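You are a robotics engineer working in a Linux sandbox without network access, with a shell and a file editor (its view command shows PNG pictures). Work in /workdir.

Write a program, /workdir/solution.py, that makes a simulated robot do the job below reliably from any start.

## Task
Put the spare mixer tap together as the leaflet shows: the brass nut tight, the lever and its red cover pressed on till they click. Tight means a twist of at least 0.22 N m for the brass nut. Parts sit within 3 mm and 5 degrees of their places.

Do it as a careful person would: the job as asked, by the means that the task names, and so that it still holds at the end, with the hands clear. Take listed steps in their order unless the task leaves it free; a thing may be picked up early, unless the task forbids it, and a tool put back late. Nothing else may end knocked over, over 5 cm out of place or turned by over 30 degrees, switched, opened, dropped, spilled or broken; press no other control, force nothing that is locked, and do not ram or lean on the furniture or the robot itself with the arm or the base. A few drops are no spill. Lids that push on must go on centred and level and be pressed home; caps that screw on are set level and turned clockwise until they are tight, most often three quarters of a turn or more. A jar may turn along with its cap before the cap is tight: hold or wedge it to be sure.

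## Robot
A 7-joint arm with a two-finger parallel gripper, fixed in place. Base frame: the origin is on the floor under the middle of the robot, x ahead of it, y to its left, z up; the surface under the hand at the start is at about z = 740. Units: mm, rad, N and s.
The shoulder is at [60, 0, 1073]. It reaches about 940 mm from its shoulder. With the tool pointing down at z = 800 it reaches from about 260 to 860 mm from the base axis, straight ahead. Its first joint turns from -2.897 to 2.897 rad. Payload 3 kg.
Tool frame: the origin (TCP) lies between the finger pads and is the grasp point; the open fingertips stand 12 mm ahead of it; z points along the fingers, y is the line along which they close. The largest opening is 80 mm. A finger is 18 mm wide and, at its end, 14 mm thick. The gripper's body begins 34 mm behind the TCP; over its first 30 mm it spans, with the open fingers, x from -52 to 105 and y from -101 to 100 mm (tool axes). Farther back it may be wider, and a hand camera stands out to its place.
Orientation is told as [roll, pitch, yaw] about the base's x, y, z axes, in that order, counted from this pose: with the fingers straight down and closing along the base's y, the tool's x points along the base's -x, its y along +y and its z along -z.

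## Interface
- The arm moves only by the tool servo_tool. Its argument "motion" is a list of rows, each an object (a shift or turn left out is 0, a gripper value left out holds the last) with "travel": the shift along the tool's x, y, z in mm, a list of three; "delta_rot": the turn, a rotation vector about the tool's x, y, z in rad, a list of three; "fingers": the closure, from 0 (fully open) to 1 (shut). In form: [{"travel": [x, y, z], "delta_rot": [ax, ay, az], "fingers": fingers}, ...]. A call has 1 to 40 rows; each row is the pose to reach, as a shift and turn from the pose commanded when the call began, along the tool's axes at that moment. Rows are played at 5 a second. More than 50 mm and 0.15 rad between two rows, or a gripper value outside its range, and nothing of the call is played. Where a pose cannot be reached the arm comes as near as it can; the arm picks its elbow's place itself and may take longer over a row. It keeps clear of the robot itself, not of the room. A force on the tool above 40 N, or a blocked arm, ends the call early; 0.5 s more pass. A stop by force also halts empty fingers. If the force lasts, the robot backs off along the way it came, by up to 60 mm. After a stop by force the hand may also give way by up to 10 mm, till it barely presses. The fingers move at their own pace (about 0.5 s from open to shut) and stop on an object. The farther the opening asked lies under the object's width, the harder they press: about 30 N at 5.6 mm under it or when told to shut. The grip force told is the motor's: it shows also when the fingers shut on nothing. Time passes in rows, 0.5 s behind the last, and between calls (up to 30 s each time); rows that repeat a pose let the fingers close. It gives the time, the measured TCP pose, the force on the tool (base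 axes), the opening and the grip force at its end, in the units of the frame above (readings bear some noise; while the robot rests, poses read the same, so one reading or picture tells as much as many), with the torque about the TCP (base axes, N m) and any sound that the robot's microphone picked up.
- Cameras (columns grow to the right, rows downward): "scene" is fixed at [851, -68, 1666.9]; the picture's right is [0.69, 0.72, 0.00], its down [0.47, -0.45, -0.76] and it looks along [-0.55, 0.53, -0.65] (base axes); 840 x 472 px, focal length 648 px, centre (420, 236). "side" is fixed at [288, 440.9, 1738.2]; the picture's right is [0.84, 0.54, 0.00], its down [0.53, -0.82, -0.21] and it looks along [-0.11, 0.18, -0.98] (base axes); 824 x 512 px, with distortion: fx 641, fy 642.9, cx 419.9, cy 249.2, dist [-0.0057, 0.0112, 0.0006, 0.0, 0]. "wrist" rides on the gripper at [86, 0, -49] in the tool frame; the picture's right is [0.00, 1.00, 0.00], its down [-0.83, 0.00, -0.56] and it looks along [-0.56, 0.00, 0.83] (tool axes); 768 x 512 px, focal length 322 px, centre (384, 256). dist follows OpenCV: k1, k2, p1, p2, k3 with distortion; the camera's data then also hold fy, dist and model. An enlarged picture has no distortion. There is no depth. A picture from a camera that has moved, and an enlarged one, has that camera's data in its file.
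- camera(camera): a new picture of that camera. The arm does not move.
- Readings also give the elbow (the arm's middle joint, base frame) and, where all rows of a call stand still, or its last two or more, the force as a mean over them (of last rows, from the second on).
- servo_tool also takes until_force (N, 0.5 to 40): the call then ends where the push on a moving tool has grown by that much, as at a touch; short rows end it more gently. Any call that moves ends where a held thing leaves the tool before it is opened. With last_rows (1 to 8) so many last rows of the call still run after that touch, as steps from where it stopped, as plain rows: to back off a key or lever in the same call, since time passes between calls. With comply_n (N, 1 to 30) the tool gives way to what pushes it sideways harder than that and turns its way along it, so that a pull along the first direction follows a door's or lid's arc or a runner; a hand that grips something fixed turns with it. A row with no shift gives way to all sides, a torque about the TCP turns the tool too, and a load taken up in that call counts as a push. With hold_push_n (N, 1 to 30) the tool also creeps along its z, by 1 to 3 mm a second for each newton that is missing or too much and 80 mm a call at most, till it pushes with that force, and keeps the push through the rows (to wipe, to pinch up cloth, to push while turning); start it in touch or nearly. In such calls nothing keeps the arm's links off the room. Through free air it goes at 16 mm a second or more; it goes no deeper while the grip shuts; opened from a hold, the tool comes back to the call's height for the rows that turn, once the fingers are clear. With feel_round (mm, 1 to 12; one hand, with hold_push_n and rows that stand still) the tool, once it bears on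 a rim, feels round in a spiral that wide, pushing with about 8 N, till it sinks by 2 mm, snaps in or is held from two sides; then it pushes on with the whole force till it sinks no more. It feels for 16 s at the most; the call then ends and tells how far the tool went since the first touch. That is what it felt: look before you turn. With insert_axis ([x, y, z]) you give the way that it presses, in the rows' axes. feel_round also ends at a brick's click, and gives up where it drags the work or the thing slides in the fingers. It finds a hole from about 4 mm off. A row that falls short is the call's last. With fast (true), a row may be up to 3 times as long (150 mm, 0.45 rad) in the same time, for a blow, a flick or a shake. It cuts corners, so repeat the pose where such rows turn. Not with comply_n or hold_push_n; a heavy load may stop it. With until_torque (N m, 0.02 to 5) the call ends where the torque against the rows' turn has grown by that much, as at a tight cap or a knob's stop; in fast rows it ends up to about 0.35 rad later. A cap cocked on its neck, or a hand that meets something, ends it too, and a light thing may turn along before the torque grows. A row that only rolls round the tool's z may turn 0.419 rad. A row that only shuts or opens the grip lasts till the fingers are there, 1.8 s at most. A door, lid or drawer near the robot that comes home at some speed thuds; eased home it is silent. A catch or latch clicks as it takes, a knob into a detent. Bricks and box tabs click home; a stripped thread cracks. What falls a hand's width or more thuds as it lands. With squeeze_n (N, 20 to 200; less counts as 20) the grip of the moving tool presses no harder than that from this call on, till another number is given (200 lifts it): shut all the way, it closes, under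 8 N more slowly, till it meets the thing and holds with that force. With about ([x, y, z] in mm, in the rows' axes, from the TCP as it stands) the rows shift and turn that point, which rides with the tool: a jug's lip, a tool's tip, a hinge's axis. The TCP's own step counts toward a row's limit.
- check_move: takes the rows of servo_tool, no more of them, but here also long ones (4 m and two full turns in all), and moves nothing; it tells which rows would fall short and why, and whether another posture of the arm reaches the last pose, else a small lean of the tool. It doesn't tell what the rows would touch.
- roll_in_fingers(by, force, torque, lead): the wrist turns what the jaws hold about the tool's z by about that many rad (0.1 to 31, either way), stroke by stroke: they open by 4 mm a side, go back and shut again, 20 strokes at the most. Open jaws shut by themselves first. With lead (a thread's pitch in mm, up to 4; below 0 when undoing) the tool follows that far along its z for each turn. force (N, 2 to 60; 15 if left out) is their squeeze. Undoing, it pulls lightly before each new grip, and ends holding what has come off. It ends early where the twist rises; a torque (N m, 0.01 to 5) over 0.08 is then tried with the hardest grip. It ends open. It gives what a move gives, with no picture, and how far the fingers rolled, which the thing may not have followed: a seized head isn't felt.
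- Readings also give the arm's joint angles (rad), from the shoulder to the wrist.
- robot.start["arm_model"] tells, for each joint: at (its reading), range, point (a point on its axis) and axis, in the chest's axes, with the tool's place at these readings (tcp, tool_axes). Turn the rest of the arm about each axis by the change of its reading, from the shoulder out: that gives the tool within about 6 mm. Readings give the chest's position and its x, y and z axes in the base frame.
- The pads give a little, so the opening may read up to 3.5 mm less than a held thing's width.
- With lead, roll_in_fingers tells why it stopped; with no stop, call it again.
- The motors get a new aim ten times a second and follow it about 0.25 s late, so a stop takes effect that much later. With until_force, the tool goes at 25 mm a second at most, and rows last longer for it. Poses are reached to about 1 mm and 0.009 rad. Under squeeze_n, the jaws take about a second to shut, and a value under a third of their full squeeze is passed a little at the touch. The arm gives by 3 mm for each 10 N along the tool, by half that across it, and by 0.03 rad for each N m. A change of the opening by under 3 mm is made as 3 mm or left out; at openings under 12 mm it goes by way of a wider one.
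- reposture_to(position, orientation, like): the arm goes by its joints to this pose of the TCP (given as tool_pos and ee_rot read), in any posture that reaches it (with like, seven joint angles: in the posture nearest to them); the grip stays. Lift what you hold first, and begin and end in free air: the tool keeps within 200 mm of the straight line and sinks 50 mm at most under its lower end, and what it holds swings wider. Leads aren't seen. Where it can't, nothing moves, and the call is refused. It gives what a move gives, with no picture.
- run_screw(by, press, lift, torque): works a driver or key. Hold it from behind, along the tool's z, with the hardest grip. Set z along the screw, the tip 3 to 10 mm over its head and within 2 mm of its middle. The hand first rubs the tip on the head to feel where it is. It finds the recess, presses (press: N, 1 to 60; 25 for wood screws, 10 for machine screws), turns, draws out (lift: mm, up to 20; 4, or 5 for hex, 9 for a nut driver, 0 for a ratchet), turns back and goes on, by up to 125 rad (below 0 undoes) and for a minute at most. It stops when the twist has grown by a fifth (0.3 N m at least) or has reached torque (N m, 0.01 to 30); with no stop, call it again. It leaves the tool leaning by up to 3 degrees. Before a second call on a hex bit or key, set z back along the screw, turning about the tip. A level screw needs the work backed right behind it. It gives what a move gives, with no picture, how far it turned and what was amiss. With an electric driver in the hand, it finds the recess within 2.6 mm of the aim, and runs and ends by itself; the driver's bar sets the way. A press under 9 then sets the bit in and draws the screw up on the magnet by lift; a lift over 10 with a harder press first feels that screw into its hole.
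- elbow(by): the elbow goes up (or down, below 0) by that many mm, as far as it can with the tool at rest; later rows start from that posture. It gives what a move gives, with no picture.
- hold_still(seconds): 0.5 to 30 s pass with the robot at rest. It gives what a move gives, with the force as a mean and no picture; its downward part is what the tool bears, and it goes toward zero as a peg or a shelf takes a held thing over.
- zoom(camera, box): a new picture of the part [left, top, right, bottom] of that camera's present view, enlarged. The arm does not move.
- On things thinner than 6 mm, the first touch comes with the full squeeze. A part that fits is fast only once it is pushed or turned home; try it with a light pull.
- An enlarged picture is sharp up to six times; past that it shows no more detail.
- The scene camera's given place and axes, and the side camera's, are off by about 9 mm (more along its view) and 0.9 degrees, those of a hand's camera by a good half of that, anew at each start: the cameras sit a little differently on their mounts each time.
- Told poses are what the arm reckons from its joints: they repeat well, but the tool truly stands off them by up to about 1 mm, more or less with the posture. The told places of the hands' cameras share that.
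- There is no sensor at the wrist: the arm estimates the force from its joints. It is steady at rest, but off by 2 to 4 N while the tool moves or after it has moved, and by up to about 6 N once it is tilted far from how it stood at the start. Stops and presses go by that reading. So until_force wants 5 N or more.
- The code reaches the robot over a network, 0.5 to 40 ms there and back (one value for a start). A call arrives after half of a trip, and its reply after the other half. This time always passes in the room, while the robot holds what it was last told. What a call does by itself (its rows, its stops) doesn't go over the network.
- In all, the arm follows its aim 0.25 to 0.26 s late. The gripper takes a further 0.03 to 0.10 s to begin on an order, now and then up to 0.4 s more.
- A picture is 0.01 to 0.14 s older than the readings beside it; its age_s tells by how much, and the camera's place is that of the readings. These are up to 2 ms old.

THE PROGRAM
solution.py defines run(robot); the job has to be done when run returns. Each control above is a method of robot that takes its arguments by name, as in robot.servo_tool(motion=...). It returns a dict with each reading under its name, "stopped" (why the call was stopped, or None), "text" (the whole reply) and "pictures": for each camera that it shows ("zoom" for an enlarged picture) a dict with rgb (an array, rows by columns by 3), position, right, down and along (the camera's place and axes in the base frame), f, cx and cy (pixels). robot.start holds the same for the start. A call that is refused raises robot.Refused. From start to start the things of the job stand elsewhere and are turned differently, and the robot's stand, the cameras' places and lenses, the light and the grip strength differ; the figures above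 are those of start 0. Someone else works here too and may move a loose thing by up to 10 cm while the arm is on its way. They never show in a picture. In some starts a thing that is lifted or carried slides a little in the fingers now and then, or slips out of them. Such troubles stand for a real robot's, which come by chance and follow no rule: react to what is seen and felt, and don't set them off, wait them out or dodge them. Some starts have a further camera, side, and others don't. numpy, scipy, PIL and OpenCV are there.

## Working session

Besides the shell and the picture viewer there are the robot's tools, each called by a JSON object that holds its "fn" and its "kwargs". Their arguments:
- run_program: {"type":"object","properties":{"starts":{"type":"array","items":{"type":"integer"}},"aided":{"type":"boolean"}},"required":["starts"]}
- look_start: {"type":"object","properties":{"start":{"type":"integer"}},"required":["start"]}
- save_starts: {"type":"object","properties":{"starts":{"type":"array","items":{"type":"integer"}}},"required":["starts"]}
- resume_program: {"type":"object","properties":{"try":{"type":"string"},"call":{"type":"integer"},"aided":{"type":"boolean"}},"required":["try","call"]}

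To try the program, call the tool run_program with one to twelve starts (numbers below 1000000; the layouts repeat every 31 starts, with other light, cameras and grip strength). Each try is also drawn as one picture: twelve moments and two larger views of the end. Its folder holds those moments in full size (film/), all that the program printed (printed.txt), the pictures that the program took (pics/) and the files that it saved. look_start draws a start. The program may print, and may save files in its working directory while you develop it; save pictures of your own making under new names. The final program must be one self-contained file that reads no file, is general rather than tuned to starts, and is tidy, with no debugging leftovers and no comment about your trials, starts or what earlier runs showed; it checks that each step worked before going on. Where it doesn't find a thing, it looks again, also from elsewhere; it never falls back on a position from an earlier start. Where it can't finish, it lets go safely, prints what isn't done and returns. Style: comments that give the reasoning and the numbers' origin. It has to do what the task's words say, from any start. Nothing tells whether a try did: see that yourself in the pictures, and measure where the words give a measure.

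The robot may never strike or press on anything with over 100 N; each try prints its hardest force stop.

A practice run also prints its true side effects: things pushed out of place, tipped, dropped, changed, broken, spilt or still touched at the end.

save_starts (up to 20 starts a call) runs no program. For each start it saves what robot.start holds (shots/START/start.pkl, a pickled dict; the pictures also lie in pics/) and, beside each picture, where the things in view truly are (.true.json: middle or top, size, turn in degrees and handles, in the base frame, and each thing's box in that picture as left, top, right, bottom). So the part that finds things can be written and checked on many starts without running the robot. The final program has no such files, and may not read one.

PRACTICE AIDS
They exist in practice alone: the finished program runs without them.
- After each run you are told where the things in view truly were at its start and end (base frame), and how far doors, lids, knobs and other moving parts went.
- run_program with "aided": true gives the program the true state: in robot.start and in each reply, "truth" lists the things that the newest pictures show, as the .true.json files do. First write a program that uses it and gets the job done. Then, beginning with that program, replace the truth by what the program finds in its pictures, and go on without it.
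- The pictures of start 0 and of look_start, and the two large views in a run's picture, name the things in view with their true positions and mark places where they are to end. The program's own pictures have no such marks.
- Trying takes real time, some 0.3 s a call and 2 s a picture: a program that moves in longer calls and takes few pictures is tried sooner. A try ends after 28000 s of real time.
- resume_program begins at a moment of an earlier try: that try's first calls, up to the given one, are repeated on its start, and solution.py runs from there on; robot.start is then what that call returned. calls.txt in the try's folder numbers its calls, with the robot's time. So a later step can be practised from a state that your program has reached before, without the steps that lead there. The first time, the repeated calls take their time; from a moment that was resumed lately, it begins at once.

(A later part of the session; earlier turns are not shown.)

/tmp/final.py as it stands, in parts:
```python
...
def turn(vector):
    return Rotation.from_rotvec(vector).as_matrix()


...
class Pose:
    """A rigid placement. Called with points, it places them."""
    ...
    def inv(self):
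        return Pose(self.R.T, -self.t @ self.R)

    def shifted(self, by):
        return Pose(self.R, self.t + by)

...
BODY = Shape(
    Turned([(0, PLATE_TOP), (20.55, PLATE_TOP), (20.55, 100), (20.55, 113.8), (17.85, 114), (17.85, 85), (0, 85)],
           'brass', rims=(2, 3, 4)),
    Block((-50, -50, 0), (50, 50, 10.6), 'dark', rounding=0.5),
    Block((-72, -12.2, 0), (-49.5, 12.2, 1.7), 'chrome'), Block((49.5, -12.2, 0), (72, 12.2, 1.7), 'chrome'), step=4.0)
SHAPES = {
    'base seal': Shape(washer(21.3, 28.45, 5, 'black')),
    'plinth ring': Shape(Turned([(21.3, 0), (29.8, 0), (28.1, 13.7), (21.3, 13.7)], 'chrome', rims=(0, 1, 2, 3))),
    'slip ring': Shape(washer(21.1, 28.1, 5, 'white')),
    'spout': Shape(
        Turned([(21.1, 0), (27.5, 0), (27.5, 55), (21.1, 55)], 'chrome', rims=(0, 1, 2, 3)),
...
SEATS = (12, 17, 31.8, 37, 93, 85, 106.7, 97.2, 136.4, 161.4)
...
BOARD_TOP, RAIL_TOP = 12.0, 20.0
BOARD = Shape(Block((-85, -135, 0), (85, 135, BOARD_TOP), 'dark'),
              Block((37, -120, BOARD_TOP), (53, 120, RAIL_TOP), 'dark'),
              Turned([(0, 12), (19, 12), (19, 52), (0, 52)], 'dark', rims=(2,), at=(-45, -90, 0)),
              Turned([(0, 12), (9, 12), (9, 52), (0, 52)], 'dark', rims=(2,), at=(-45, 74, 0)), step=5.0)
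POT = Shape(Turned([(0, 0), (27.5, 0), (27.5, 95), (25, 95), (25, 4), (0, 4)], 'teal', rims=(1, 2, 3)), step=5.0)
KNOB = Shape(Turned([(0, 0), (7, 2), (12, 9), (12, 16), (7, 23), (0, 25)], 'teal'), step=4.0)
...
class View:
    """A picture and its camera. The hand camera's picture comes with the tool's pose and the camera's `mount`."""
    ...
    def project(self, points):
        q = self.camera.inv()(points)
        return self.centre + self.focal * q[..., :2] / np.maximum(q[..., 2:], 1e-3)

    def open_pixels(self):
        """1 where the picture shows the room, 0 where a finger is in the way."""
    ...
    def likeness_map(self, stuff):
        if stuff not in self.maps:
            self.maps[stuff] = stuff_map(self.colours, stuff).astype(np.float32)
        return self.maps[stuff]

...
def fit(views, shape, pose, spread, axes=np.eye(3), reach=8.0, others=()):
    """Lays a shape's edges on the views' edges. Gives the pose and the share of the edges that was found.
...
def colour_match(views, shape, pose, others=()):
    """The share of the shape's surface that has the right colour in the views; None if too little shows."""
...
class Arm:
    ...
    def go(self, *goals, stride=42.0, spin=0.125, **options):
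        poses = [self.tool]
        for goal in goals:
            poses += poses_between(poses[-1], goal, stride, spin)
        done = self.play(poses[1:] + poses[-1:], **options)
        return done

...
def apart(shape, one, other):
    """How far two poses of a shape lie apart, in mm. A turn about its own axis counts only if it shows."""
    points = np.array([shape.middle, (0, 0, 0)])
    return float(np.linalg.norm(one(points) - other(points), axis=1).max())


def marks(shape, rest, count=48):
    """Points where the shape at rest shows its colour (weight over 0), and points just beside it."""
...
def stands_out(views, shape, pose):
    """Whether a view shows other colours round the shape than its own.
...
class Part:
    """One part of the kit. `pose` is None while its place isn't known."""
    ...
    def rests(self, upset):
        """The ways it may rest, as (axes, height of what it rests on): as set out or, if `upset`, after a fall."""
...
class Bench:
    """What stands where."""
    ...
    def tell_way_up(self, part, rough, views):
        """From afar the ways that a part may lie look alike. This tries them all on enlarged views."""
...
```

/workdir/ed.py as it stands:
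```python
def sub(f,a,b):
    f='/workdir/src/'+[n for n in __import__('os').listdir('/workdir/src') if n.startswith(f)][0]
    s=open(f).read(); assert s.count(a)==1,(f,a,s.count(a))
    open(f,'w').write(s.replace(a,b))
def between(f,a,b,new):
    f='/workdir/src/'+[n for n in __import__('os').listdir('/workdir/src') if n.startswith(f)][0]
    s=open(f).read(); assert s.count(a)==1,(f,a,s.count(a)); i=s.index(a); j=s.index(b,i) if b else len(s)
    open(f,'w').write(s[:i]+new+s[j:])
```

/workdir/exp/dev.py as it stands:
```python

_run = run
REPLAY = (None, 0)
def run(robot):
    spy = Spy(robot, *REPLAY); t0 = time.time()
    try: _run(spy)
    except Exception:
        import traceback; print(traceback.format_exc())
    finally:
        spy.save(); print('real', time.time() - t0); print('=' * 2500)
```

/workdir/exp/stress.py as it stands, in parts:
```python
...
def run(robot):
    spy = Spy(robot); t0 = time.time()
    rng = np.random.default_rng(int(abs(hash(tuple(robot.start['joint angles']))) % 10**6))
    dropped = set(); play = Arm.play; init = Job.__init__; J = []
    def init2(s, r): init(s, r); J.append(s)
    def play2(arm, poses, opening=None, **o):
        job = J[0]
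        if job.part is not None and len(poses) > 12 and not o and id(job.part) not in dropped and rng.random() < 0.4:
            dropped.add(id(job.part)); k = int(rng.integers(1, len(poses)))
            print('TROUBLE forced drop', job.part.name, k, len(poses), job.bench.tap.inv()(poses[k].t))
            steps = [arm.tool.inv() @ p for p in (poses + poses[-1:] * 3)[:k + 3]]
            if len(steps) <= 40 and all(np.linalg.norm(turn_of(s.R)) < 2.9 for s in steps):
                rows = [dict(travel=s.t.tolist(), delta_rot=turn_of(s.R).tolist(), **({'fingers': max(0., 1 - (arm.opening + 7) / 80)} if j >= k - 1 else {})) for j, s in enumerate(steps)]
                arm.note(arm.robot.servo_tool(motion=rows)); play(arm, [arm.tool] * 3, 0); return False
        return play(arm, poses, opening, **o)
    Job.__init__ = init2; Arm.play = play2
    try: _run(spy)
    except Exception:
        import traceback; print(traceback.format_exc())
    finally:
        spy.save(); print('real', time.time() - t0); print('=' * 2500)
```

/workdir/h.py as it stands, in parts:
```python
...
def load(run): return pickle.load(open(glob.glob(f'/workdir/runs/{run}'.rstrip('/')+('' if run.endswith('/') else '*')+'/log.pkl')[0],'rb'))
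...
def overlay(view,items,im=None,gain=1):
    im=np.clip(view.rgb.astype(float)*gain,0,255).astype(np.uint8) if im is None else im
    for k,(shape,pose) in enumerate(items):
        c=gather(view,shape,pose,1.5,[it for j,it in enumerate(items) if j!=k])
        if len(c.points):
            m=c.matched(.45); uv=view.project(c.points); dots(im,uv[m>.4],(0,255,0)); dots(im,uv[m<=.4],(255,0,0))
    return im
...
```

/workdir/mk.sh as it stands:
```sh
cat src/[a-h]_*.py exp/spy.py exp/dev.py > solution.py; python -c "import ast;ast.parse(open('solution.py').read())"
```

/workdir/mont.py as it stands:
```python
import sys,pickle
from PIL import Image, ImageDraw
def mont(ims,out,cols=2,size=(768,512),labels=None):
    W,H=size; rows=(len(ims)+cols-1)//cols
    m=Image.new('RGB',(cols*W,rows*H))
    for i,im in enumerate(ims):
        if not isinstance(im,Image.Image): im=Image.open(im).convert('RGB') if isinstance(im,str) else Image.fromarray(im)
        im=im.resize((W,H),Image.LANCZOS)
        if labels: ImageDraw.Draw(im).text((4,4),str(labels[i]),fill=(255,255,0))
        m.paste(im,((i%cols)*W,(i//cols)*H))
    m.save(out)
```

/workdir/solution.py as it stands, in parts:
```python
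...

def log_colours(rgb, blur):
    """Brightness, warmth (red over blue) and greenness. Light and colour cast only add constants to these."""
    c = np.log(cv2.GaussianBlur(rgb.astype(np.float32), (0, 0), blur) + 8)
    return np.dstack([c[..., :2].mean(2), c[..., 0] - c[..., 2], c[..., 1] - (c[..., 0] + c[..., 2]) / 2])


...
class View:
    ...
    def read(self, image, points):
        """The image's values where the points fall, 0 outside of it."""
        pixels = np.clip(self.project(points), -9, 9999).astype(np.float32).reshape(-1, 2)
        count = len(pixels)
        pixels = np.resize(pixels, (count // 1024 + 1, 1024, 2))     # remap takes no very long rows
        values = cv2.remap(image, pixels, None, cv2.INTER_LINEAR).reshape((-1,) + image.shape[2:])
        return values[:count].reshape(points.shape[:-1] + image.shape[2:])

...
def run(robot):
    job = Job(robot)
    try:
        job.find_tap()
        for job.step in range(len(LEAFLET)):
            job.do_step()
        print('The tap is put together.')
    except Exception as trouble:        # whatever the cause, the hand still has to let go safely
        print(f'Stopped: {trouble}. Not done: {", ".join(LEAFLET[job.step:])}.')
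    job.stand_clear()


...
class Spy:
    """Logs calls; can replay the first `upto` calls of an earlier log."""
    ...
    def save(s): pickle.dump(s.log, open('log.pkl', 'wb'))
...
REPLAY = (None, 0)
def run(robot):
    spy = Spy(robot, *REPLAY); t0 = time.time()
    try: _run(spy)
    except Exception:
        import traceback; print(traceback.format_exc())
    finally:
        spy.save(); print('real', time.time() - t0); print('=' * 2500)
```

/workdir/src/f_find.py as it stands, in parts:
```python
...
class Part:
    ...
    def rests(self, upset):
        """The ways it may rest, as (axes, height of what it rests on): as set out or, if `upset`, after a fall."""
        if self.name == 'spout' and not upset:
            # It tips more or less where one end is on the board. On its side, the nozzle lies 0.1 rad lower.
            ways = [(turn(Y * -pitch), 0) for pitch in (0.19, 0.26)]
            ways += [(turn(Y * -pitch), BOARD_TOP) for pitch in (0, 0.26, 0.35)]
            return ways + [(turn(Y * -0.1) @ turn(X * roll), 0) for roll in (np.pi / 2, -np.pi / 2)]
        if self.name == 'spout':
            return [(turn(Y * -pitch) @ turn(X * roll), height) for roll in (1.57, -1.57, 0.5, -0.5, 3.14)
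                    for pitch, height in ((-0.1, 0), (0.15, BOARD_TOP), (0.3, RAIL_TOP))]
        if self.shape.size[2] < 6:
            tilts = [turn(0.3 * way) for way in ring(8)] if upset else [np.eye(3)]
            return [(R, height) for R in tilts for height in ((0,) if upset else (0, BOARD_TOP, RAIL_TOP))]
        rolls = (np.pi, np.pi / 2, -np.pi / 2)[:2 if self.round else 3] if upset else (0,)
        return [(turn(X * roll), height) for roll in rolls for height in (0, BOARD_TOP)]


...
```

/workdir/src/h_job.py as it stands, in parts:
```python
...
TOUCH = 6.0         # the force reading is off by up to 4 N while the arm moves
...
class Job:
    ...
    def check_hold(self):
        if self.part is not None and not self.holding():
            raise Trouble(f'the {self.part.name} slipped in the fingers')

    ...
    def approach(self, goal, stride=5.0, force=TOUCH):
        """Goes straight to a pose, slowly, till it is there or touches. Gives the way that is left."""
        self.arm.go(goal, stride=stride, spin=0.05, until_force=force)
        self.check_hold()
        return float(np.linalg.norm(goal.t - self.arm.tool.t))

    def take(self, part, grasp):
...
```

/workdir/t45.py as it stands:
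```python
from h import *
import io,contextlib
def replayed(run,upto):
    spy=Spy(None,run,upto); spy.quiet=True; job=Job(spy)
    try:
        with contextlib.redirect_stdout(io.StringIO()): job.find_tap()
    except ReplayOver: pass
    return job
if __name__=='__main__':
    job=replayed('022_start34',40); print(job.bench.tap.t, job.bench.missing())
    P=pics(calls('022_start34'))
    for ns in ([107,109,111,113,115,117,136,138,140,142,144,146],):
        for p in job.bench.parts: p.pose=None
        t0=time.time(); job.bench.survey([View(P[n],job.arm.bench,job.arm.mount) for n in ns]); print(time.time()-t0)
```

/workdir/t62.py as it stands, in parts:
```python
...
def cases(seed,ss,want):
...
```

```bash
cd /workdir; export OMP_NUM_THREADS=1; mkdir -p cases; cat > t83.py <<'E'
# replays runs with their own source and saves every tell_way_up case in plain data
import sys,io,contextlib,pickle,cv2,numpy as np
out=sys.stdout
for run_ in sys.argv[1:]:
    G={}; src=open(f'/workdir/runs/{run_}/solution.py').read()
    src=src.replace('spy = Spy(robot); t0',"spy = robot; t0").replace('spy = Spy(robot, *REPLAY); t0',"spy = robot; t0").replace('spy.save(); ','')
    exec(compile(src,run_,'exec'),G)
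    spy=G['Spy'](None,run_,10**6); spy.quiet=True
    tw=G['Bench'].tell_way_up; cases=[]
    P=lambda p:(p.R,p.t)
    def nm(s):
        for k,v in G['SHAPES'].items():
            if v is s: return k
        for k in ('BODY','BOARD','POT','KNOB'):
            if G[k] is s: return k
    def tw2(b,part,rough,views):
        c=dict(run=run_,n=spy.n,name=part.name,rough=P(rough),tap=P(b.tap),fixed=[(nm(s),P(p)) for s,p in b.fixed],
          parts=[(p.name,None if p.pose is None else P(p.pose),p is part) for p in b.parts],
          views=[dict(png=cv2.imencode('.png',v.rgb)[1],f=v.focal,centre=v.centre,tool=P(v.tool),camera=P(v.camera),opening=v.opening,
                      bench=np.median((G['log_colours'](v.rgb,.8)-v.colours).reshape(-1,3),0)) for v in views])
        tw(b,part,rough,views)
        c['result']=None if part.pose is None else P(part.pose); cases.append(c)
    G['Bench'].tell_way_up=tw2
    try:
        with contextlib.redirect_stdout(io.StringIO()): G['run'](spy)
    except BaseException as e: print('exc',type(e),file=out)
    print(run_,spy.n,len(spy.old),len(cases),file=out,flush=True)
    pickle.dump(cases,open(f'cases/{run_}.pkl','wb'))
E
nproc; (timeout 3000 python t83.py 039_start52 039_start53 039_start58 039_start54 039_start56 039_start60 039_start61 038_start28 034_start199 034_start202 033_start164 > /tmp/a.log 2>&1 &) ; (timeout 3000 python t83.py 035_start217 035_start219 035_start221 035_start223 035_start225 035_start229 033_start162 033_start48 031_start157 031_start19 > /tmp/b.log 2>&1 &); sleep 420; cat /tmp/a.log /tmp/b.log
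```

```text
1
039_start52 478 479 8
039_start53 459 460 6
035_start217 606 607 11
```

```bash
cd /workdir; cp -r src bak/src_k; cat ed.py; cat > /tmp/e1.py <<'E'
import sys; sys.path.insert(0,'/workdir')
from ed import *
between('f','def stands_out(','class Chart:','''def stands_out(views, shape, pose):
    """Whether a view shows other colours than the shape's own in a band from 3 to 10 round its outline.

    That holds for 0.8 or more of the band round a part, and for about 0.4 round a patch of a leaflet.
    """
    def share(view):
        outside = np.ones(view.rgb.shape[:2], np.uint8)
        cv2.fillConvexPoly(outside, cv2.convexHull(view.project(pose(shape.points)).astype(np.int32)), 0)
        gap = cv2.distanceTransform(outside, cv2.DIST_L2, 3) * np.linalg.norm(pose.t - view.camera.t) / view.focal
        band = view.open_pixels() * (gap > 3) * (gap < 10)
        return (band * (1 - np.max([view.likeness_map(s) for s in set(shape.stuff)], 0))).sum() / (band.sum() + 1)

    stands_out.share = [round(float(share(view)), 2) for view in views]  #DBG
    return any(share(view) > 0.6 for view in views)


''')
between('h','    def approach(','    def take(','''    def approach(self, goal, stride=5.0, force=TOUCH):
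        """Goes straight to a pose, slowly, till it is there or touches. Gives the way that is left.

        Joint friction now and then passes for a light touch, so a stop far from the pose counts only if it repeats.
        """
        left = np.inf
        while True:
            self.arm.go(goal, stride=stride, spin=0.05, until_force=force)
            self.check_hold()
            before, left = left, float(np.linalg.norm(goal.t - self.arm.tool.t))
            if force > TOUCH or left < 4 or before - left < 2.5:
                return left

''')
E
python /tmp/e1.py; grep -n "approach(" src/h_job.py; cat /tmp/a.log /tmp/b.log
```

```text
def sub(f,a,b):
    f='/workdir/src/'+[n for n in __import__('os').listdir('/workdir/src') if n.startswith(f)][0]
    s=open(f).read(); assert s.count(a)==1,(f,a,s.count(a))
    open(f,'w').write(s.replace(a,b))
def between(f,a,b,new):
    f='/workdir/src/'+[n for n in __import__('os').listdir('/workdir/src') if n.startswith(f)][0]
    s=open(f).read(); assert s.count(a)==1,(f,a,s.count(a)); i=s.index(a); j=s.index(b,i) if b else len(s)
    open(f,'w').write(s[:i]+new+s[j:])
220:    def approach(self, goal, stride=5.0, force=TOUCH):
241:        if self.approach(tool @ Pose(t=Z * -3)) < 3:
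277:        if self.approach(tool.shifted(Z * 3), stride=3) < 1.5 and not self.arm.stopped:
278:            self.approach(tool.shifted(Z * -3), stride=1.2)     # the bench is hard, and a stop comes 0.25 s late
333:                self.approach(self.tool_for(recipe.entry + 4))
336:                self.approach(self.tool_for(max(end, recipe.entry - 7)), stride=1.5)
345:                        self.approach(self.tool_for(end), stride=4 if force == TOUCH else 2, force=force)
358:        self.approach(above.shifted(Z * -50), stride=3, force=10)       # till the hand's face is 4 over the post
414:            if self.approach(tool) < 3:
039_start52 478 479 8
039_start53 459 460 6
035_start217 606 607 11
```

```bash
cd /workdir; python - <<'E'
import sys; sys.path.insert(0,'/workdir')
from ed import *
sub('h','left < 4 or before','left < 4.5 or before')
E
top -bn1 | head -12; cat /tmp/a.log /tmp/b.log
```

```text
top - 08:34:34 up 17:27,  0 users,  load average: 3.02, 2.35, 1.35
Tasks: 83 total, 3 running, 80 sleep, 0 d-sleep, 0 stopped, 0 zombie
%Cpu(s):100.0 us,  0.0 sy,  0.0 ni,  0.0 id,  0.0 wa,  0.0 hi,  0.0 si,  0.0 st 
MiB Mem :   3984.7 total,   2740.1 free,    978.4 used,    507.0 buff/cache     
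MiB Swap:      0.0 total,      0.0 free,      0.0 used.   3006.4 avail Mem 

  PID USER      PR  NI    VIRT    RES    SHR S  %CPU  %MEM     TIME+ COMMAND
13930 agent     20   0  751492 364280  63692 R  98.1   8.9   7:20.98 python3.13
13931 agent     20   0  804412 416596  63660 R  98.1  10.2   7:19.75 python3.13
    1 root      10 -10   67280  15072  10076 S   4.9   0.4   3:26.39 process_a+
  440 root      20   0   46904  29476   4640 S   4.9   0.7   3:58.89 python3.13
    2 root      20   0       0      0      0 S   0.0   0.0   0:00.01 kthreadd
039_start52 478 479 8
039_start53 459 460 6
035_start217 606 607 11
```

```bash
cd /workdir; cat > cs.py <<'E'
from h import *
import io,contextlib
ALL=dict(SHAPES,BODY=BODY,BOARD=BOARD,POT=POT,KNOB=KNOB)
def build(c):
    b=Bench(Pose(*c['tap'])); b.fixed=[(ALL[n],Pose(*p)) for n,p in c['fixed']]
    for p,(n,pose,me) in zip(b.parts,c['parts']):
        p.pose=None if pose is None else Pose(*pose)
        if me: part=p
    views=[]
    for v in c['views']:
        tool=Pose(*v['tool'])
        views.append(View(dict(rgb=cv2.imdecode(v['png'],1),f=v['f'],cx=v['centre'][0]+.5,cy=v['centre'][1]+.5,tool=tool),v['bench'],tool.inv()@Pose(*v['camera']),v['opening']))
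    return b,part,Pose(*c['rough']),views
def cases(pat='*'):
    for f in sorted(glob.glob(f'/workdir/cases/{pat}.pkl')):
        yield from pickle.load(open(f,'rb'))
E
cat > t84.py <<'E'
from cs import *
VERBOSE=True
import cs,h
h.VERBOSE=True
ims=[]
for c in list(cases('039_start52'))[-1:]:
    b,part,rough,views=build(c); b.tell_way_up(part,rough,views)
    pose,e=fit(views,part.shape,Pose(*c['rough']),[4,4,2.5,.13,.13,.15],np.eye(3),10)
    print(pose.t,pose.tilt,e,stands_out(views,part.shape,pose),stands_out.share,[colour_match([v],part.shape,pose) for v in views])
    ims=[overlay(v,[(part.shape,pose)]) for v in views]
    cv2.imwrite('/tmp/o.png',np.hstack(ims)[...,::-1])
E
OMP_NUM_THREADS=1 python t84.py
```

```text
   way 1.57 [502.1  167.59 761.76] 1.55 0.52 0.5318887233734131 0.1
   way 0.0 [493.45 164.49 743.35] 0.26 0.28 0.48924511671066284 2.1
   way 3.14 [491.84 168.79 771.17] 2.93 0.35 0.38563671708106995 16.7
   way 1.57 [502.12 167.57 761.73] 1.55 0.52 0.5382391214370728 0.2
   way 1.57 [459.24 161.4  760.9 ] 1.57 0.17 0.21801906824111938 1.0
   way 1.59 [479.41 164.72 762.87] 1.63 0.31 0.4542611241340637 -0.7
   way 1.59 [479.08 163.55 763.47] 1.61 0.33 0.458748459815979 -1.5
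   way 1.59 [479.08 163.55 763.5 ] 1.61 0.31 0.4507104456424713 -1.5
WAYS lever [(0, 0.52, 1.55, [480.0, 203.0, 767.0]), (0, 0.52, 1.55, [480.0, 203.0, 767.0]), (0, 0.33, 1.61, [492.0, 203.0, 770.0]), (0, 0.31, 1.61, [491.0, 203.0, 769.0])]
[502.1  167.59 761.76] 1.5538215368511885 0.5203430254633195 True [1.0, 0.99] [0.5309869050979614, 0.53279048204422]
```

View /tmp/o.png

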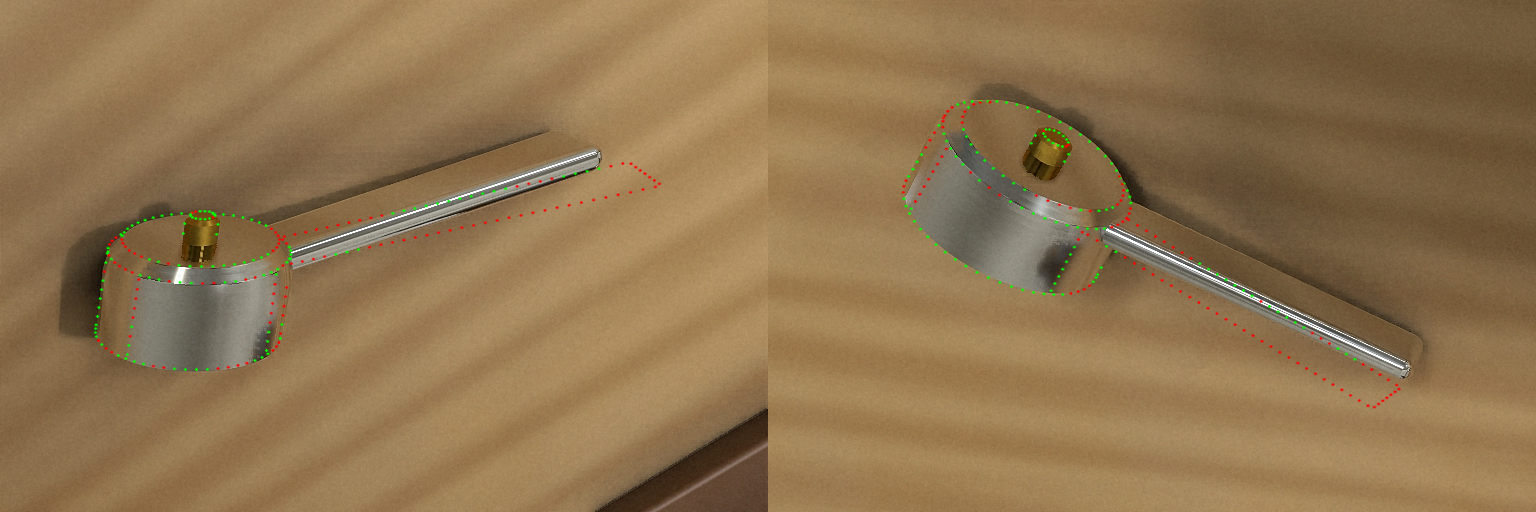

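```bash
cd /workdir; python - <<'E'
import sys; sys.path.insert(0,'/workdir')
from ed import *
sub('f','''        rolls = (np.pi, np.pi / 2, -np.pi / 2)[:2 if self.round else 3] if upset else (0,)
        return [(turn(X * roll), height) for roll in rolls for height in (0, BOARD_TOP)]
''','''        ways = [(0, np.pi), (0, np.pi / 2)] if upset else [(0, 0)]
        if self.name == 'lever' and upset:      # on its side its handle sinks to the bench; upside down it may rise
            ways = [(0, np.pi), (0.37, np.pi), (-0.135, np.pi / 2), (-0.135, -np.pi / 2)]
        return [(turn(Y * pitch) @ turn(X * roll), height) for pitch, roll in ways for height in (0, BOARD_TOP)]
''')
E
cat > t84.py <<'E'
from cs import *
import h
h.VERBOSE=True
for c in list(cases('039_start52'))[-1:]:
    b,part,rough,views=build(c); b.tell_way_up(part,rough,views)
    pose=part.pose
    ims=[overlay(v,[(part.shape,pose)]) for v in views]
    cv2.imwrite('/tmp/o.png',np.hstack(ims)[...,::-1])
E
OMP_NUM_THREADS=1 python t84.py;  cat /tmp/a.log /tmp/b.log
```

```text
   way 1.57 [502.1  167.59 761.76] 1.55 0.52 0.5318887233734131 0.1
   way 0.0 [493.45 164.49 743.35] 0.26 0.28 0.48924511671066284 2.1
   way 3.14 [491.84 168.79 771.17] 2.93 0.35 0.38563671708106995 16.7
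   way 2.77 [489.76 163.26 770.62] 2.85 0.31 0.3745579719543457 -0.5
   way 1.57 [502.03 167.63 761.77] 1.55 0.66 0.8231562376022339 2.1
   way 1.57 [458.82 162.28 761.33] 1.57 0.21 0.28425103425979614 9.6
   way 1.59 [479.14 163.99 763.57] 1.63 0.31 0.4341285228729248 -1.4
   way 1.59 [479.1  163.5  763.46] 1.61 0.31 0.43045103549957275 -1.5
   way 1.59 [477.72 158.6  765.02] 1.55 0.27 0.6863213181495667 7.6
WAYS lever [(1, 0.59, 1.55, [479.0, 202.0, 756.0]), (0, 0.52, 1.55, [480.0, 203.0, 767.0]), (0, 0.31, 1.61, [491.0, 203.0, 759.0]), (0, 0.31, 1.63, [492.0, 204.0, 760.0])]
039_start52 478 479 8
039_start53 459 460 6
035_start217 606 607 11
035_start219 438 439 4
```

```bash
cd /workdir; cat > t85.py <<'E'
from cs import *
import h,re
for c in cases(sys.argv[1] if len(sys.argv)>1 else '*'):
    b,part,rough,views=build(c); rec=[]
    pm=h.plain_match
    def pm2(e,col,*a):
        rec.append((round(e,2),stands_out.share)); return pm(e,col,*a)
    h.plain_match=pm2
    buf=io.StringIO(); h.VERBOSE=True
    with contextlib.redirect_stdout(buf): b.tell_way_up(part,rough,views)
    h.plain_match=pm
    L=[l.split() for l in buf.getvalue().split('\n') if l.startswith('   way')]
    k=int(np.argmax([r[0] for r in rec])); old=c['result'] and Pose(*c['result'])
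    print(c['run'][:3],c['run'][9:],c['n'],c['name'],'best',rec[k],'tilt',L[k][-4],'col',L[k][-2][:4],'sunk',L[k][-1],'|',part.pose is not None,old is not None,(part.pose is not None and old is not None) and round(apart(part.shape,part.pose,old),1),flush=True)
E
OMP_NUM_THREADS=1 timeout 560 python t85.py
```

```text
035 217 49 spout best (0.69, [0.96, 1.0]) tilt 0.27 col 0.94 sunk 0.6 | True True 0.0
035 217 79 base seal best (0.91, [0.91, 0.93]) tilt 0.01 col 0.95 sunk -19.6 | True True 0.0
035 217 108 base seal best (0.91, [0.9, 0.93]) tilt 0.01 col 0.90 sunk -19.7 | True True 0.0
035 217 162 plinth ring best (0.82, [1.0, 1.0]) tilt 0.01 col 0.99 sunk 1.3 | True True 0.0
035 217 255 lever best (0.69, [0.63, 0.85]) tilt 0.01 col 0.90 sunk -0.2 | True True 0.0
035 217 279 lever best (0.71, [0.87, 0.89]) tilt 0.01 col 0.86 sunk -0.6 | True True 0.0
035 217 327 slip ring best (0.9, [0.96, 1.0]) tilt 0.0 col 0.70 sunk -2.0 | True True 0.0
035 217 358 slip ring best (0.92, [1.0, 1.0]) tilt 0.01 col 0.73 sunk -2.1 | True True 0.0
035 217 405 cartridge best (0.83, [1.0, 0.99]) tilt 0.0 col 0.75 sunk -0.7 | True True 0.0
035 217 434 cartridge best (0.83, [1.0, 1.0]) tilt 0.0 col 0.75 sunk -1.1 | True True 0.0
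035 217 478 brass nut best (0.92, [1.0, 1.0]) tilt 0.01 col 0.93 sunk 1.1 | True True 0.0
035 219 104 slip ring best (0.96, [1.0, 1.0]) tilt 0.0 col 0.70 sunk -22.0 | True True 0.0
035 219 196 red cover best (0.86, [1.0, 1.0]) tilt 0.0 col 0.94 sunk -0.6 | True True 0.0
035 219 261 cartridge best (0.84, [1.0, 1.0]) tilt 0.0 col 0.77 sunk -0.9 | True True 0.0
035 219 376 dome cover best (0.78, [1.0, 1.0]) tilt 0.01 col 0.99 sunk 0.3 | True True 0.0
039 52 54 base seal best (0.45, [0.84, 0.86]) tilt 1.11 col 0.09 sunk -3.1 | False False False
039 52 76 base seal best (0.14, [0.51, 0.79]) tilt 0.71 col 0.31 sunk 1.9 | False False False
039 52 199 lever best (0.73, [1.0, 1.0]) tilt 0.0 col 0.84 sunk 0.7 | True True 0.0
039 52 360 lever best (0.86, [1.0, 1.0]) tilt 2.78 col 0.85 sunk -0.9 | True True 0.0
039 52 391 lever best (0.85, [1.0, 1.0]) tilt 2.77 col 0.86 sunk -0.4 | True True 0.0
039 52 422 lever best (0.74, [1.0, 1.0]) tilt 2.76 col 0.79 sunk -0.0 | True True 0.0
039 52 457 lever best (0.65, [1.0, 1.0]) tilt 1.55 col 0.84 sunk 1.8 | True False False
039 52 477 lever best (0.66, [1.0, 1.0]) tilt 1.55 col 0.82 sunk 2.1 | True False False
039 53 53 base seal best (0.93, [0.97, 1.0]) tilt 0.33 col 0.96 sunk -0.5 | True True 0.0
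039 53 217 brass nut best (0.9, [1.0, 1.0]) tilt 0.01 col 0.97 sunk 1.3 | True True 0.0
039 53 347 red cover best (0.92, [1.0, 1.0]) tilt 1.57 col 0.93 sunk 0.4 | True True 0.0
039 53 378 red cover best (0.91, [1.0, 1.0]) tilt 1.57 col 0.96 sunk 0.5 | True True 0.0
039 53 407 red cover best (0.87, [1.0, 1.0]) tilt 1.58 col 0.97 sunk 0.7 | True True 0.0
039 53 437 red cover best (0.85, [1.0, 1.0]) tilt 0.01 col 0.94 sunk 0.4 | True True 0.0
```

```bash
cd /workdir; cat t79.py; echo ------; cat t80.py; cat /tmp/a.log /tmp/b.log
```

```text
from t45 import *
def contrast(views, shape, pose):
    points, stuffs, weights = marks(shape, Pose(pose.R))
    return sum(shared_likeness(views, s, points[stuffs == s] + pose.t) @ weights[stuffs == s] for s in set(stuffs))
job=replayed('038_start28',40); B=job.bench; tap=B.tap
def V(n):
    d='runs/037_start28/pics/%03d_zoom'%n
    p=json.load(open(d+'.json')); p['rgb']=cv2.imread(d+'.png')[...,::-1].copy(); p['tool']=camera_of(p)@MOUNT.inv()
    return View(p,job.arm.bench,job.arm.mount)
for k in range(2): B.parts[k].pose=tap.shifted(Z*SEATS[k]); B.parts[k].fitted=True
part=B.parts[2]; second=B.parts[4]
if np.linalg.norm(second.pose.t[:2]-[169,674])>20: part.pose,second.pose=second.pose,part.pose
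others=B.things([part]); seat=tap.shifted(Z*SEATS[2]); ims=[]
for ns in ([101],[104,106],[149]):
  for dz in (0,5):
    views=[V(n) for n in ns]
    pose,e=fit(views,part.shape,seat.shifted(Z*dz),[.5,.5,1,.015,.015,0],tap.R,4,others)
    print(ns,dz,pose.t-seat.t,round(pose.tilt,3),round(e,2),colour_match(views,part.shape,pose,others),contrast(views,part.shape,pose))
    if dz==0: ims.append(overlay(views[0],[(part.shape,pose)]+[(BODY,tap)]))
cv2.imwrite('/tmp/a.png',np.hstack(ims[:2])[...,::-1])
part.pose=None; part.lost=True
B.survey([V(n) for n in (109,111,113,115,118,120)])
if part.pose is not None:
    views=[V(123),V(125)]; rough=part.pose; part.pose=None
    B.tell_way_up(part,rough,views)
    if part.pose is not None: print(part.pose.t,contrast(views,part.shape,part.pose),colour_match(views,part.shape,part.pose))

for k in range(10): B.parts[k].pose=tap.shifted(Z*SEATS[k]) if k<3 else None
part=B.parts[3]; seat=tap.shifted(Z*SEATS[3])
for dz in (0,5):
    pose,e=fit([V(218)],part.shape,seat.shifted(Z*dz),[.5,.5,1,.015,.015,.06],tap.R,8,B.things([part])); print('high spout',dz,pose.t-seat.t,e)
------
# all on-tap looks that passed from here: fit at the seat and 5 above it
from t45 import *
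import re
for run_ in sys.argv[1:]:
    job=replayed(run_,40); B=job.bench; tap=B.tap; C=calls(run_); P=pics(C)
    for p in B.parts: p.pose=None
    last=None; step=0; row=[]
    for l in open(glob.glob(f'runs/{run_}*/printed.txt')[0]):
        m=re.match(r'  \[(\d+)\] pic',l)
        if m: last=int(m.group(1))
        if l.startswith('===== '): step=int(l.split()[1])
        if l.startswith('SEAT') and re.search(r' 1 \[',l) and step in (3,4,5,7):
            for k in range(10): B.parts[k].pose=tap.shifted(Z*SEATS[k]) if k<step else None
            part=B.parts[step]; others=B.things([part]); seat=tap.shifted(Z*SEATS[step])
            v=[View(P[last],job.arm.bench,job.arm.mount,P[last]['w'])]; r=[]
            for dz in (0,5):
                pose,e=fit(v,part.shape,seat.shifted(Z*dz),[.5,.5,1,.015,.015,.06*(not part.round)],tap.R,4 if part.round else 8,others)
                r.append('%.1f/%.2f'%(pose.t[2]-seat.t[2],e))
            row.append(f'{step}: '+' '.join(r))
    print(run_,' | '.join(row),flush=True)
039_start52 478 479 8
039_start53 459 460 6
039_start58 475 476 7
039_start54 329 330 1
035_start217 606 607 11
035_start219 438 439 4
035_start221 333 334 4
```

```bash
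cd /workdir; pkill -f t83.py; python - <<'E'
s=open('t79.py').read()
a=s.index("for ns in ([101]"); b=s.index("part.pose=None; part.lost=True"); c=s.index("for k in range(10): B.parts[k].pose=tap.shifted(Z*SEATS[k]) if k<3")
s=s[:a]+s[b:c]+"    print(stands_out.share)\n"
s=s.replace("from t45 import *","from t45 import *\nimport h; h.VERBOSE=True")
open('t86.py','w').write(s)
E
OMP_NUM_THREADS=1 python t86.py 2>&1 | tail -30 | cut -c1-200; OMP_NUM_THREADS=1 python t85.py '039_start58'
```

```text
   cand 0.26 [-454.4   847.08  748.25] 0.36 0.2 0.662381649017334 1
FOUND slip ring True (np.float64(0.26), array([-458.36,  840.8 ,  747.78]), 0.3)
   way 0.3 [-456.    841.91  747.56] 0.82 0.27 0.9941641092300415 12.2
   way 0.0 [-461.12  840.31  740.52] 0.08 0.06 0.3003930449485779 1.6
   way 0.3 [-464.11  833.19  746.92] 0.35 0.06 0.3130033016204834 2.2
   way 0.3 [-466.11  834.15  747.81] 0.35 0.09 0.3007311224937439 1.2
   way 0.3 [-463.28  840.29  748.34] 0.42 0.09 0.3194919228553772 2.3
   way 0.3 [-463.53  844.    750.09] 0.67 0.22 0.7890064120292664 6.4
   way 0.3 [-456.05  841.9   747.58] 0.82 0.27 0.994159460067749 12.2
   way 0.3 [-456.37  846.32  749.55] 0.56 0.17 0.39696237444877625 4.4
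   way 0.3 [-454.91  852.57  750.01] 0.45 0.2 0.39196109771728516 1.5
   way 0.3 [-460.73  840.11  747.95] 0.37 0.07 0.25395750999450684 1.7
   way 0.7 [-455.12  850.75  757.62] 0.66 0.15 0.3487551808357239 -1.3
   way 0.7 [-460.72  850.8   759.54] 0.69 0.11 0.35148727893829346 -2.7
   way 0.7 [-458.97  853.27  760.13] 0.61 0.16 0.4452149271965027 -5.0
   way 0.7 [-461.58  841.62  758.08] 0.76 0.23 0.6849705576896667 0.4
   way 0.7 [-458.65  834.1   755.59] 0.93 0.6 0.9998960494995117 6.2
   way 0.7 [-457.76  841.22  757.62] 0.72 0.22 0.4117593765258789 -0.1
   way 0.7 [-457.62  845.38  758.43] 0.6 0.12 0.31829285621643066 -3.5
   way 0.7 [-456.61  849.76  758.6 ] 0.6 0.17 0.29806965589523315 -3.6
   way 2.44 [-458.41  836.82  759.13] 2.21 0.28 1.0 5.7
   way 2.44 [-452.55  846.45  760.03] 2.54 0.23 0.3972843289375305 -1.1
   way 2.44 [-458.46  844.72  761.33] 2.44 0.13 0.29253095388412476 -0.3
   way 2.44 [-458.41  847.87  762.67] 2.52 0.17 0.29994136095046997 -3.2
   way 2.44 [-459.81  848.    762.98] 2.36 0.14 0.3969602584838867 -0.5
   way 2.44 [-458.94  848.29  763.02] 2.42 0.12 0.336098849773407 -1.6
   way 2.44 [-456.19  853.72  764.02] 2.54 0.15 0.450031578540802 -5.0
   way 2.44 [-459.86  844.88  762.36] 2.38 0.21 0.6519300937652588 -0.2
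WAYS slip ring [(0, 0.37, 0.93, [-459.0, 836.0, 757.0]), (0, 0.23, 2.54, [-452.0, 845.0, 758.0]), (0, 0.23, 0.76, [-461.0, 843.0, 760.0]), (0, 0.22, 0.72, [-459.0, 842.0, 760.0])]
[0.68, 0.68]
039 58 74 plinth ring best (0.79, [0.78, 0.74]) tilt 0.01 col 0.82 sunk 0.8 | True True 0.0
039 58 112 plinth ring best (0.81, [0.79, 0.69]) tilt 0.01 col 0.81 sunk 1.1 | True True 0.0
039 58 150 plinth ring best (0.8, [0.81, 0.71]) tilt 0.01 col 0.89 sunk 1.4 | True True 0.0
039 58 282 cartridge best (0.84, [1.0, 1.0]) tilt 1.57 col 0.90 sunk 0.2 | True True 0.0
039 58 312 cartridge best (0.85, [1.0, 1.0]) tilt 1.57 col 0.90 sunk 0.2 | True True 0.0
039 58 454 lever best (0.1, [0.94, 0.94]) tilt 0.06 col 0.15 sunk 1.5 | False False False
039 58 474 lever best (0.2, [0.55, 0.65]) tilt 1.73 col 0.54 sunk 14.4 | False False False
```

```bash
cd /workdir; python - <<'E'
import sys; sys.path.insert(0,'/workdir')
from ed import *
sub('h',"""        print(f'Stopped: {trouble}.""","""        if not isinstance(trouble, (Trouble, Stuck)): import traceback; print('Error', traceback.format_exc())  #DBG
        print(f'Stopped: {trouble}.""")
E
grep -n "some(" src/*.py; sh mk.sh; python -m py_compile solution.py
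```

```text
src/f_find.py:6:def some(items, count):
src/f_find.py:26:    clear = some(np.flatnonzero(cKDTree(points[:, :2]).query(beside[:, :2])[0] > 6), count)
src/f_find.py:27:    stuffs = shape.stuff[np.r_[some(own, count), own[clear // 8]]]
src/f_find.py:30:    return np.vstack([points[some(own, count)], beside[clear]]), stuffs, np.repeat([1, -against], count) / count
src/f_find.py:139:            views = [v for v in self.views if v.shows(pose(some(shape.points, 60))).mean() > 0.5]
```

```bash
cd /workdir; cat > /tmp/t.py <<'E'
import sys; sys.path.insert(0,'/workdir')
from h import *
for n in SHAPES:
    p=Part(n)
    for up in (False,True):
        for R,hh in p.rests(up):
            marks(p.shape,Pose(R,Z*(hh-(p.hub@R[2]).min())))
print('ok')
E
OMP_NUM_THREADS=1 python /tmp/t.py
```

```text
ok
```

{"fn": "run_program", "kwargs": {"starts": [52,58,59,248,249,250,251,252,253,254]}}

```text
start 52: the program ran to its end; ended at 581 s after 284 calls; force stops 0; side effects: none; picture: runs/040_start52/film.png
truly, at the start (base frame, mm): base seal middle [373.0, 456.0, 762.0], turned -38.0 degrees; plinth ring middle [644.0, 278.0, 747.0], turned -45.0 degrees; slip ring middle [429.0, 527.0, 762.0], turned -38.0 degrees; swivel spout middle [532.0, 260.0, 771.0], turned 138.0 degrees; slip ring middle [485.0, 598.0, 762.0], turned -38.0 degrees; tap cartridge middle [685.0, 201.0, 774.0], turned -21.0 degrees; dome cover middle [587.0, 97.0, 758.0], turned 107.0 degrees; brass nut middle [672.0, 470.0, 748.0], turned 144.0 degrees; spare tap lever middle [826.0, 301.0, 758.0], turned -24.0 degrees; screw cover middle [538.0, 486.0, 746.0], turned -34.0 degrees; tap parts board middle [394.0, 555.0, 766.0], turned -38.0 degrees; rail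 knob middle [271.0, 617.0, 752.0], turned -45.0 degrees
truly, at the end (base frame, mm): base seal middle [565.0, 381.0, 754.0], turned -73.0 degrees; plinth ring middle [565.0, 381.0, 764.0], turned -92.0 degrees; slip ring middle [564.0, 380.0, 774.0], turned -49.0 degrees; swivel spout middle [512.0, 433.0, 819.0], turned -45.0 degrees; slip ring middle [564.0, 381.0, 835.0], turned -39.0 degrees; tap cartridge middle [564.0, 380.0, 859.0], turned 5.0 degrees; dome cover middle [564.0, 381.0, 856.0], turned 136.0 degrees; brass nut middle [564.0, 380.0, 855.0], turned 89.0 degrees; spare tap lever middle [537.0, 407.0, 895.0], turned -45.0 degrees; screw cover middle [564.0, 380.0, 908.0], turned -41.0 degrees; tap leaflet middle [773.0, 612.0, 873.0], turned -45.0 degrees; tap parts board middle [394.0, 555.0, 766.0], turned -38.0 degrees
=====================================================================================================================================================================================================================================================================================================================================================================================================================================================================================================================================================================================================================================================================================================================================================================================================================================================================================================================================================================================================================================================================================================================================================================================================================================================================================================================================================================================================================================================================================================================================================================================================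==============================================================================================================================================================================================================================================================================================================================================================================================================================================================================================================================================================================================================================================================================================================================================================================================================================================================================================================================================================================================

start 58: the program ran to its end; ended at 627 s after 278 calls; force stops 0; side effects: none; picture: runs/040_start58/film.png
truly, at the start (base frame, mm): base seal middle [393.0, 432.0, 762.0], turned -44.0 degrees; plinth ring middle [504.0, 244.0, 747.0], turned -160.0 degrees; slip ring middle [456.0, 497.0, 762.0], turned -44.0 degrees; swivel spout middle [494.0, 265.0, 771.0], turned 132.0 degrees; slip ring middle [519.0, 561.0, 762.0], turned -44.0 degrees; tap cartridge middle [772.0, 301.0, 774.0], turned -24.0 degrees; dome cover middle [621.0, 520.0, 758.0], turned -78.0 degrees; brass nut middle [599.0, 104.0, 748.0], turned -103.0 degrees; spare tap lever middle [837.0, 344.0, 758.0], turned 144.0 degrees; screw cover middle [637.0, 236.0, 746.0], turned -81.0 degrees; tap parts board middle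 [424.0, 528.0, 766.0], turned -44.0 degrees; rail knob middle [271.0, 617.0, 752.0], turned -45.0 degrees
truly, at the end (base frame, mm): base seal middle [565.0, 380.0, 755.0], turned -66.0 degrees; plinth ring middle [565.0, 381.0, 764.0], turned -158.0 degrees; slip ring middle [565.0, 380.0, 774.0], turned -61.0 degrees; swivel spout middle [512.0, 433.0, 819.0], turned -45.0 degrees; slip ring middle [564.0, 381.0, 835.0], turned 143.0 degrees; tap cartridge middle [648.0, 414.0, 758.0], turned 10.0 degrees; dome cover middle [621.0, 520.0, 758.0], turned -78.0 degrees; brass nut middle [599.0, 104.0, 748.0], turned -103.0 degrees; spare tap lever middle [803.0, 124.0, 758.0], turned 99.0 degrees; screw cover middle [637.0, 236.0, 746.0], turned -81.0 degrees; tap parts board middle [424.0, 528.0, 766.0], turned -44.0 degrees; cutlery pot middle [317.0, 706.0, 787.0], turned -45.0 degrees; rail knob middle [271.0, 617.0, 752.0], turned -45.0 degrees; tap leaflet middle [809.0, 580.0, 873.0], turned -45.0 degrees
==================================================================================================================================================================================================================================================================================================================================================================================================================================================================================================================================================================================================================================================================================================================================================================================================================================================================================================================================================================================================================================================================================================================================================================================================================================================================================================================================================================================================================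=================================================================================================================================================================================================================================================================================================================================================================================================================================================================================================================================================================================================================================================================================================================================================================================================================================================================================================================================================================================================================================================================================================================================================================================

start 59: the program ran to its end; ended at 1329 s after 582 calls; force stops 2, the hardest at 40 N; side effects: none; picture: runs/040_start59/film.png
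truly, at the start (base frame, mm): base seal middle [71.0, 524.0, 762.0], turned -33.0 degrees; plinth ring middle [471.0, 598.0, 747.0], turned -82.0 degrees; slip ring middle [120.0, 599.0, 762.0], turned -33.0 degrees; swivel spout middle [35.0, 635.0, 797.0], turned -123.0 degrees; slip ring middle [169.0, 674.0, 762.0], turned -33.0 degrees; tap cartridge middle [586.0, 608.0, 774.0], turned -139.0 degrees; dome cover middle [500.0, 716.0, 758.0], turned -50.0 degrees; brass nut middle [317.0, 744.0, 748.0], turned 43.0 degrees; spare tap lever middle [537.0, 497.0, 758.0], turned -162.0 degrees; screw cover middle [407.0, 649.0, 746.0], turned -39.0 degrees; rail knob middle [-95.0, 578.0, 752.0], turned 0.0 degrees; rail knob middle [-155.0, 578.0, 752.0], turned 0.0 degrees; cutlery pot middle [-125.0, 673.0, 787.0], turned 0.0 degrees; tap parts board middle [82.0, 624.0, 766.0], turned -33.0 degrees; rack base middle [-360.0, 623.0, 755.0], turned 0.0 degrees
truly, at the end (base frame, mm): base seal middle [280.0, 618.0, 754.0], turned -133.0 degrees; plinth ring middle [281.0, 618.0, 764.0], turned -64.0 degrees; slip ring middle [280.0, 619.0, 774.0], turned -107.0 degrees; swivel spout middle [206.0, 618.0, 819.0], turned 0.0 degrees; slip ring middle [279.0, 618.0, 835.0], turned -44.0 degrees; tap cartridge middle [280.0, 618.0, 859.0], turned 87.0 degrees; dome cover middle [279.0, 618.0, 856.0], turned -40.0 degrees; brass nut middle [280.0, 618.0, 855.0], turned -12.0 degrees; spare tap lever middle [242.0, 617.0, 895.0], turned 1.0 degrees; screw cover middle [280.0, 618.0, 908.0], turned -28.0 degrees; tap parts board middle [82.0, 624.0, 766.0], turned -33.0 degrees; tap leaflet middle [297.0, 923.0, 873.0], turned 1.0 degrees
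================================================================================================================================================================================================================================================================================================================================================================================================================================================================================================================================================================================================================================================================================================================================================================================================================================================================================================================================================================================================================================================================================================================================================================================================================================================================================================================================================================================================================================================================================================================================================================================================================================================================================================================================================================================================================================================================================================================================================================================================================================================================================================================================================================================================================================================================================================================================================================================================================================================================================================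===================================================================================================

start 248: the program ran to its end; ended at 681 s after 323 calls; force stops 0; side effects: none; picture: runs/040_start248/film.png
truly, at the start (base frame, mm): base seal middle [57.0, 570.0, 762.0], turned 3.0 degrees; plinth ring middle [447.0, 564.0, 747.0], turned 13.0 degrees; slip ring middle [52.0, 660.0, 762.0], turned 3.0 degrees; swivel spout middle [201.0, 659.0, 775.0], turned 82.0 degrees; slip ring middle [47.0, 750.0, 762.0], turned 3.0 degrees; tap cartridge middle [467.0, 688.0, 774.0], turned -149.0 degrees; dome cover middle [374.0, 662.0, 758.0], turned -22.0 degrees; brass nut middle [212.0, 482.0, 748.0], turned -83.0 degrees; spare tap lever middle [368.0, 798.0, 758.0], turned 177.0 degrees; screw cover middle [343.0, 595.0, 746.0], turned -159.0 degrees; rail knob middle [-145.0, 578.0, 752.0], turned 0.0 degrees; rail knob middle [-205.0, 578.0, 752.0], turned 0.0 degrees; cutlery pot middle [-175.0, 673.0, 787.0], turned 0.0 degrees; tap parts board middle [7.0, 658.0, 766.0], turned 3.0 degrees; rack base middle [-410.0, 623.0, 755.0], turned 0.0 degrees
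truly, at the end (base frame, mm): base seal middle [230.0, 618.0, 754.0], turned -24.0 degrees; plinth ring middle [230.0, 618.0, 764.0], turned -130.0 degrees; slip ring middle [230.0, 618.0, 774.0], turned -12.0 degrees; swivel spout middle [156.0, 618.0, 819.0], turned 0.0 degrees; slip ring middle [230.0, 618.0, 835.0], turned 3.0 degrees; tap cartridge middle [230.0, 618.0, 859.0], turned -135.0 degrees; dome cover middle [229.0, 618.0, 856.0], turned -14.0 degrees; brass nut middle [230.0, 618.0, 855.0], turned -108.0 degrees; spare tap lever middle [192.0, 618.0, 895.0], turned 1.0 degrees; screw cover middle [230.0, 618.0, 908.0], turned -114.0 degrees; tap parts board middle [7.0, 658.0, 766.0], turned 3.0 degrees; tap leaflet middle [230.0, 937.0, 873.0], turned 0.0 degrees
===================================================================================================================================================================================================================================================================================================================================================================================================================================================================================================================================================================================================================================================================================================================================================================================================================================================================================================================================================================================================================================================================================================================================================================================================================================================================================================================================================================================================================================================================================================================================================================================================================================================================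================================================================================================================================================================================================================================================================================================================================================================================================================================================================================================================================================================================================================================================================================================================================================================================================================================================================================================================================

start 249: the program ran to its end; ended at 837 s after 385 calls; force stops 0; side effects: none; picture: runs/040_start249/film.png
truly, at the start (base frame, mm): base seal middle [25.0, 580.0, 762.0], turned 5.0 degrees; plinth ring middle [135.0, 499.0, 747.0], turned -152.0 degrees; slip ring middle [17.0, 670.0, 762.0], turned 5.0 degrees; swivel spout middle [-140.0, 532.0, 760.0], turned 121.0 degrees; slip ring middle [9.0, 759.0, 762.0], turned 5.0 degrees; tap cartridge middle [433.0, 586.0, 774.0], turned 60.0 degrees; dome cover middle [276.0, 703.0, 758.0], turned 78.0 degrees; brass nut middle [158.0, 723.0, 748.0], turned -100.0 degrees; spare tap lever middle [405.0, 734.0, 758.0], turned -143.0 degrees; screw cover middle [230.0, 783.0, 746.0], turned 113.0 degrees; rail knob middle [-209.0, 568.0, 752.0], turned 0.0 degrees; rail knob middle [-255.0, 578.0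, 752.0], turned 0.0 degrees; cutlery pot middle [-225.0, 673.0, 787.0], turned 0.0 degrees; tap parts board middle [-28.0, 666.0, 766.0], turned 5.0 degrees
truly, at the end (base frame, mm): base seal middle [180.0, 619.0, 755.0], turned -22.0 degrees; plinth ring middle [179.0, 618.0, 764.0], turned -156.0 degrees; slip ring middle [180.0, 618.0, 774.0], turned -13.0 degrees; swivel spout middle [106.0, 618.0, 819.0], turned 0.0 degrees; slip ring middle [180.0, 619.0, 835.0], turned 23.0 degrees; tap cartridge middle [180.0, 618.0, 859.0], turned 78.0 degrees; dome cover middle [179.0, 618.0, 856.0], turned 87.0 degrees; brass nut middle [180.0, 618.0, 855.0], turned -127.0 degrees; spare tap lever middle [142.0, 617.0, 895.0], turned 1.0 degrees; screw cover middle [180.0, 618.0, 908.0], turned 26.0 degrees; tap parts board middle [-28.0, 666.0, 766.0], turned 5.0 degrees; tap leaflet middle [195.0, 934.0, 873.0], turned 0.0 degrees
=======================================================================================================================================================================================================================================================================================================================================================================================================================================================================================================================================================================================================================================================================================================================================================================================================================================================================================================================================================================================================================================================================================================================================================================================================================================================================================================================================================================================================================================================================================================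============================================================================================================================================================================================================================================================================================================================================================================================================================================================================================================================================================================================================================================================================================================================================================================================================================================================================================================================================================================================================================================================================================

start 250: the program ran to its end; ended at 766 s after 370 calls; force stops 0; side effects: none; picture: runs/040_start250/film.png
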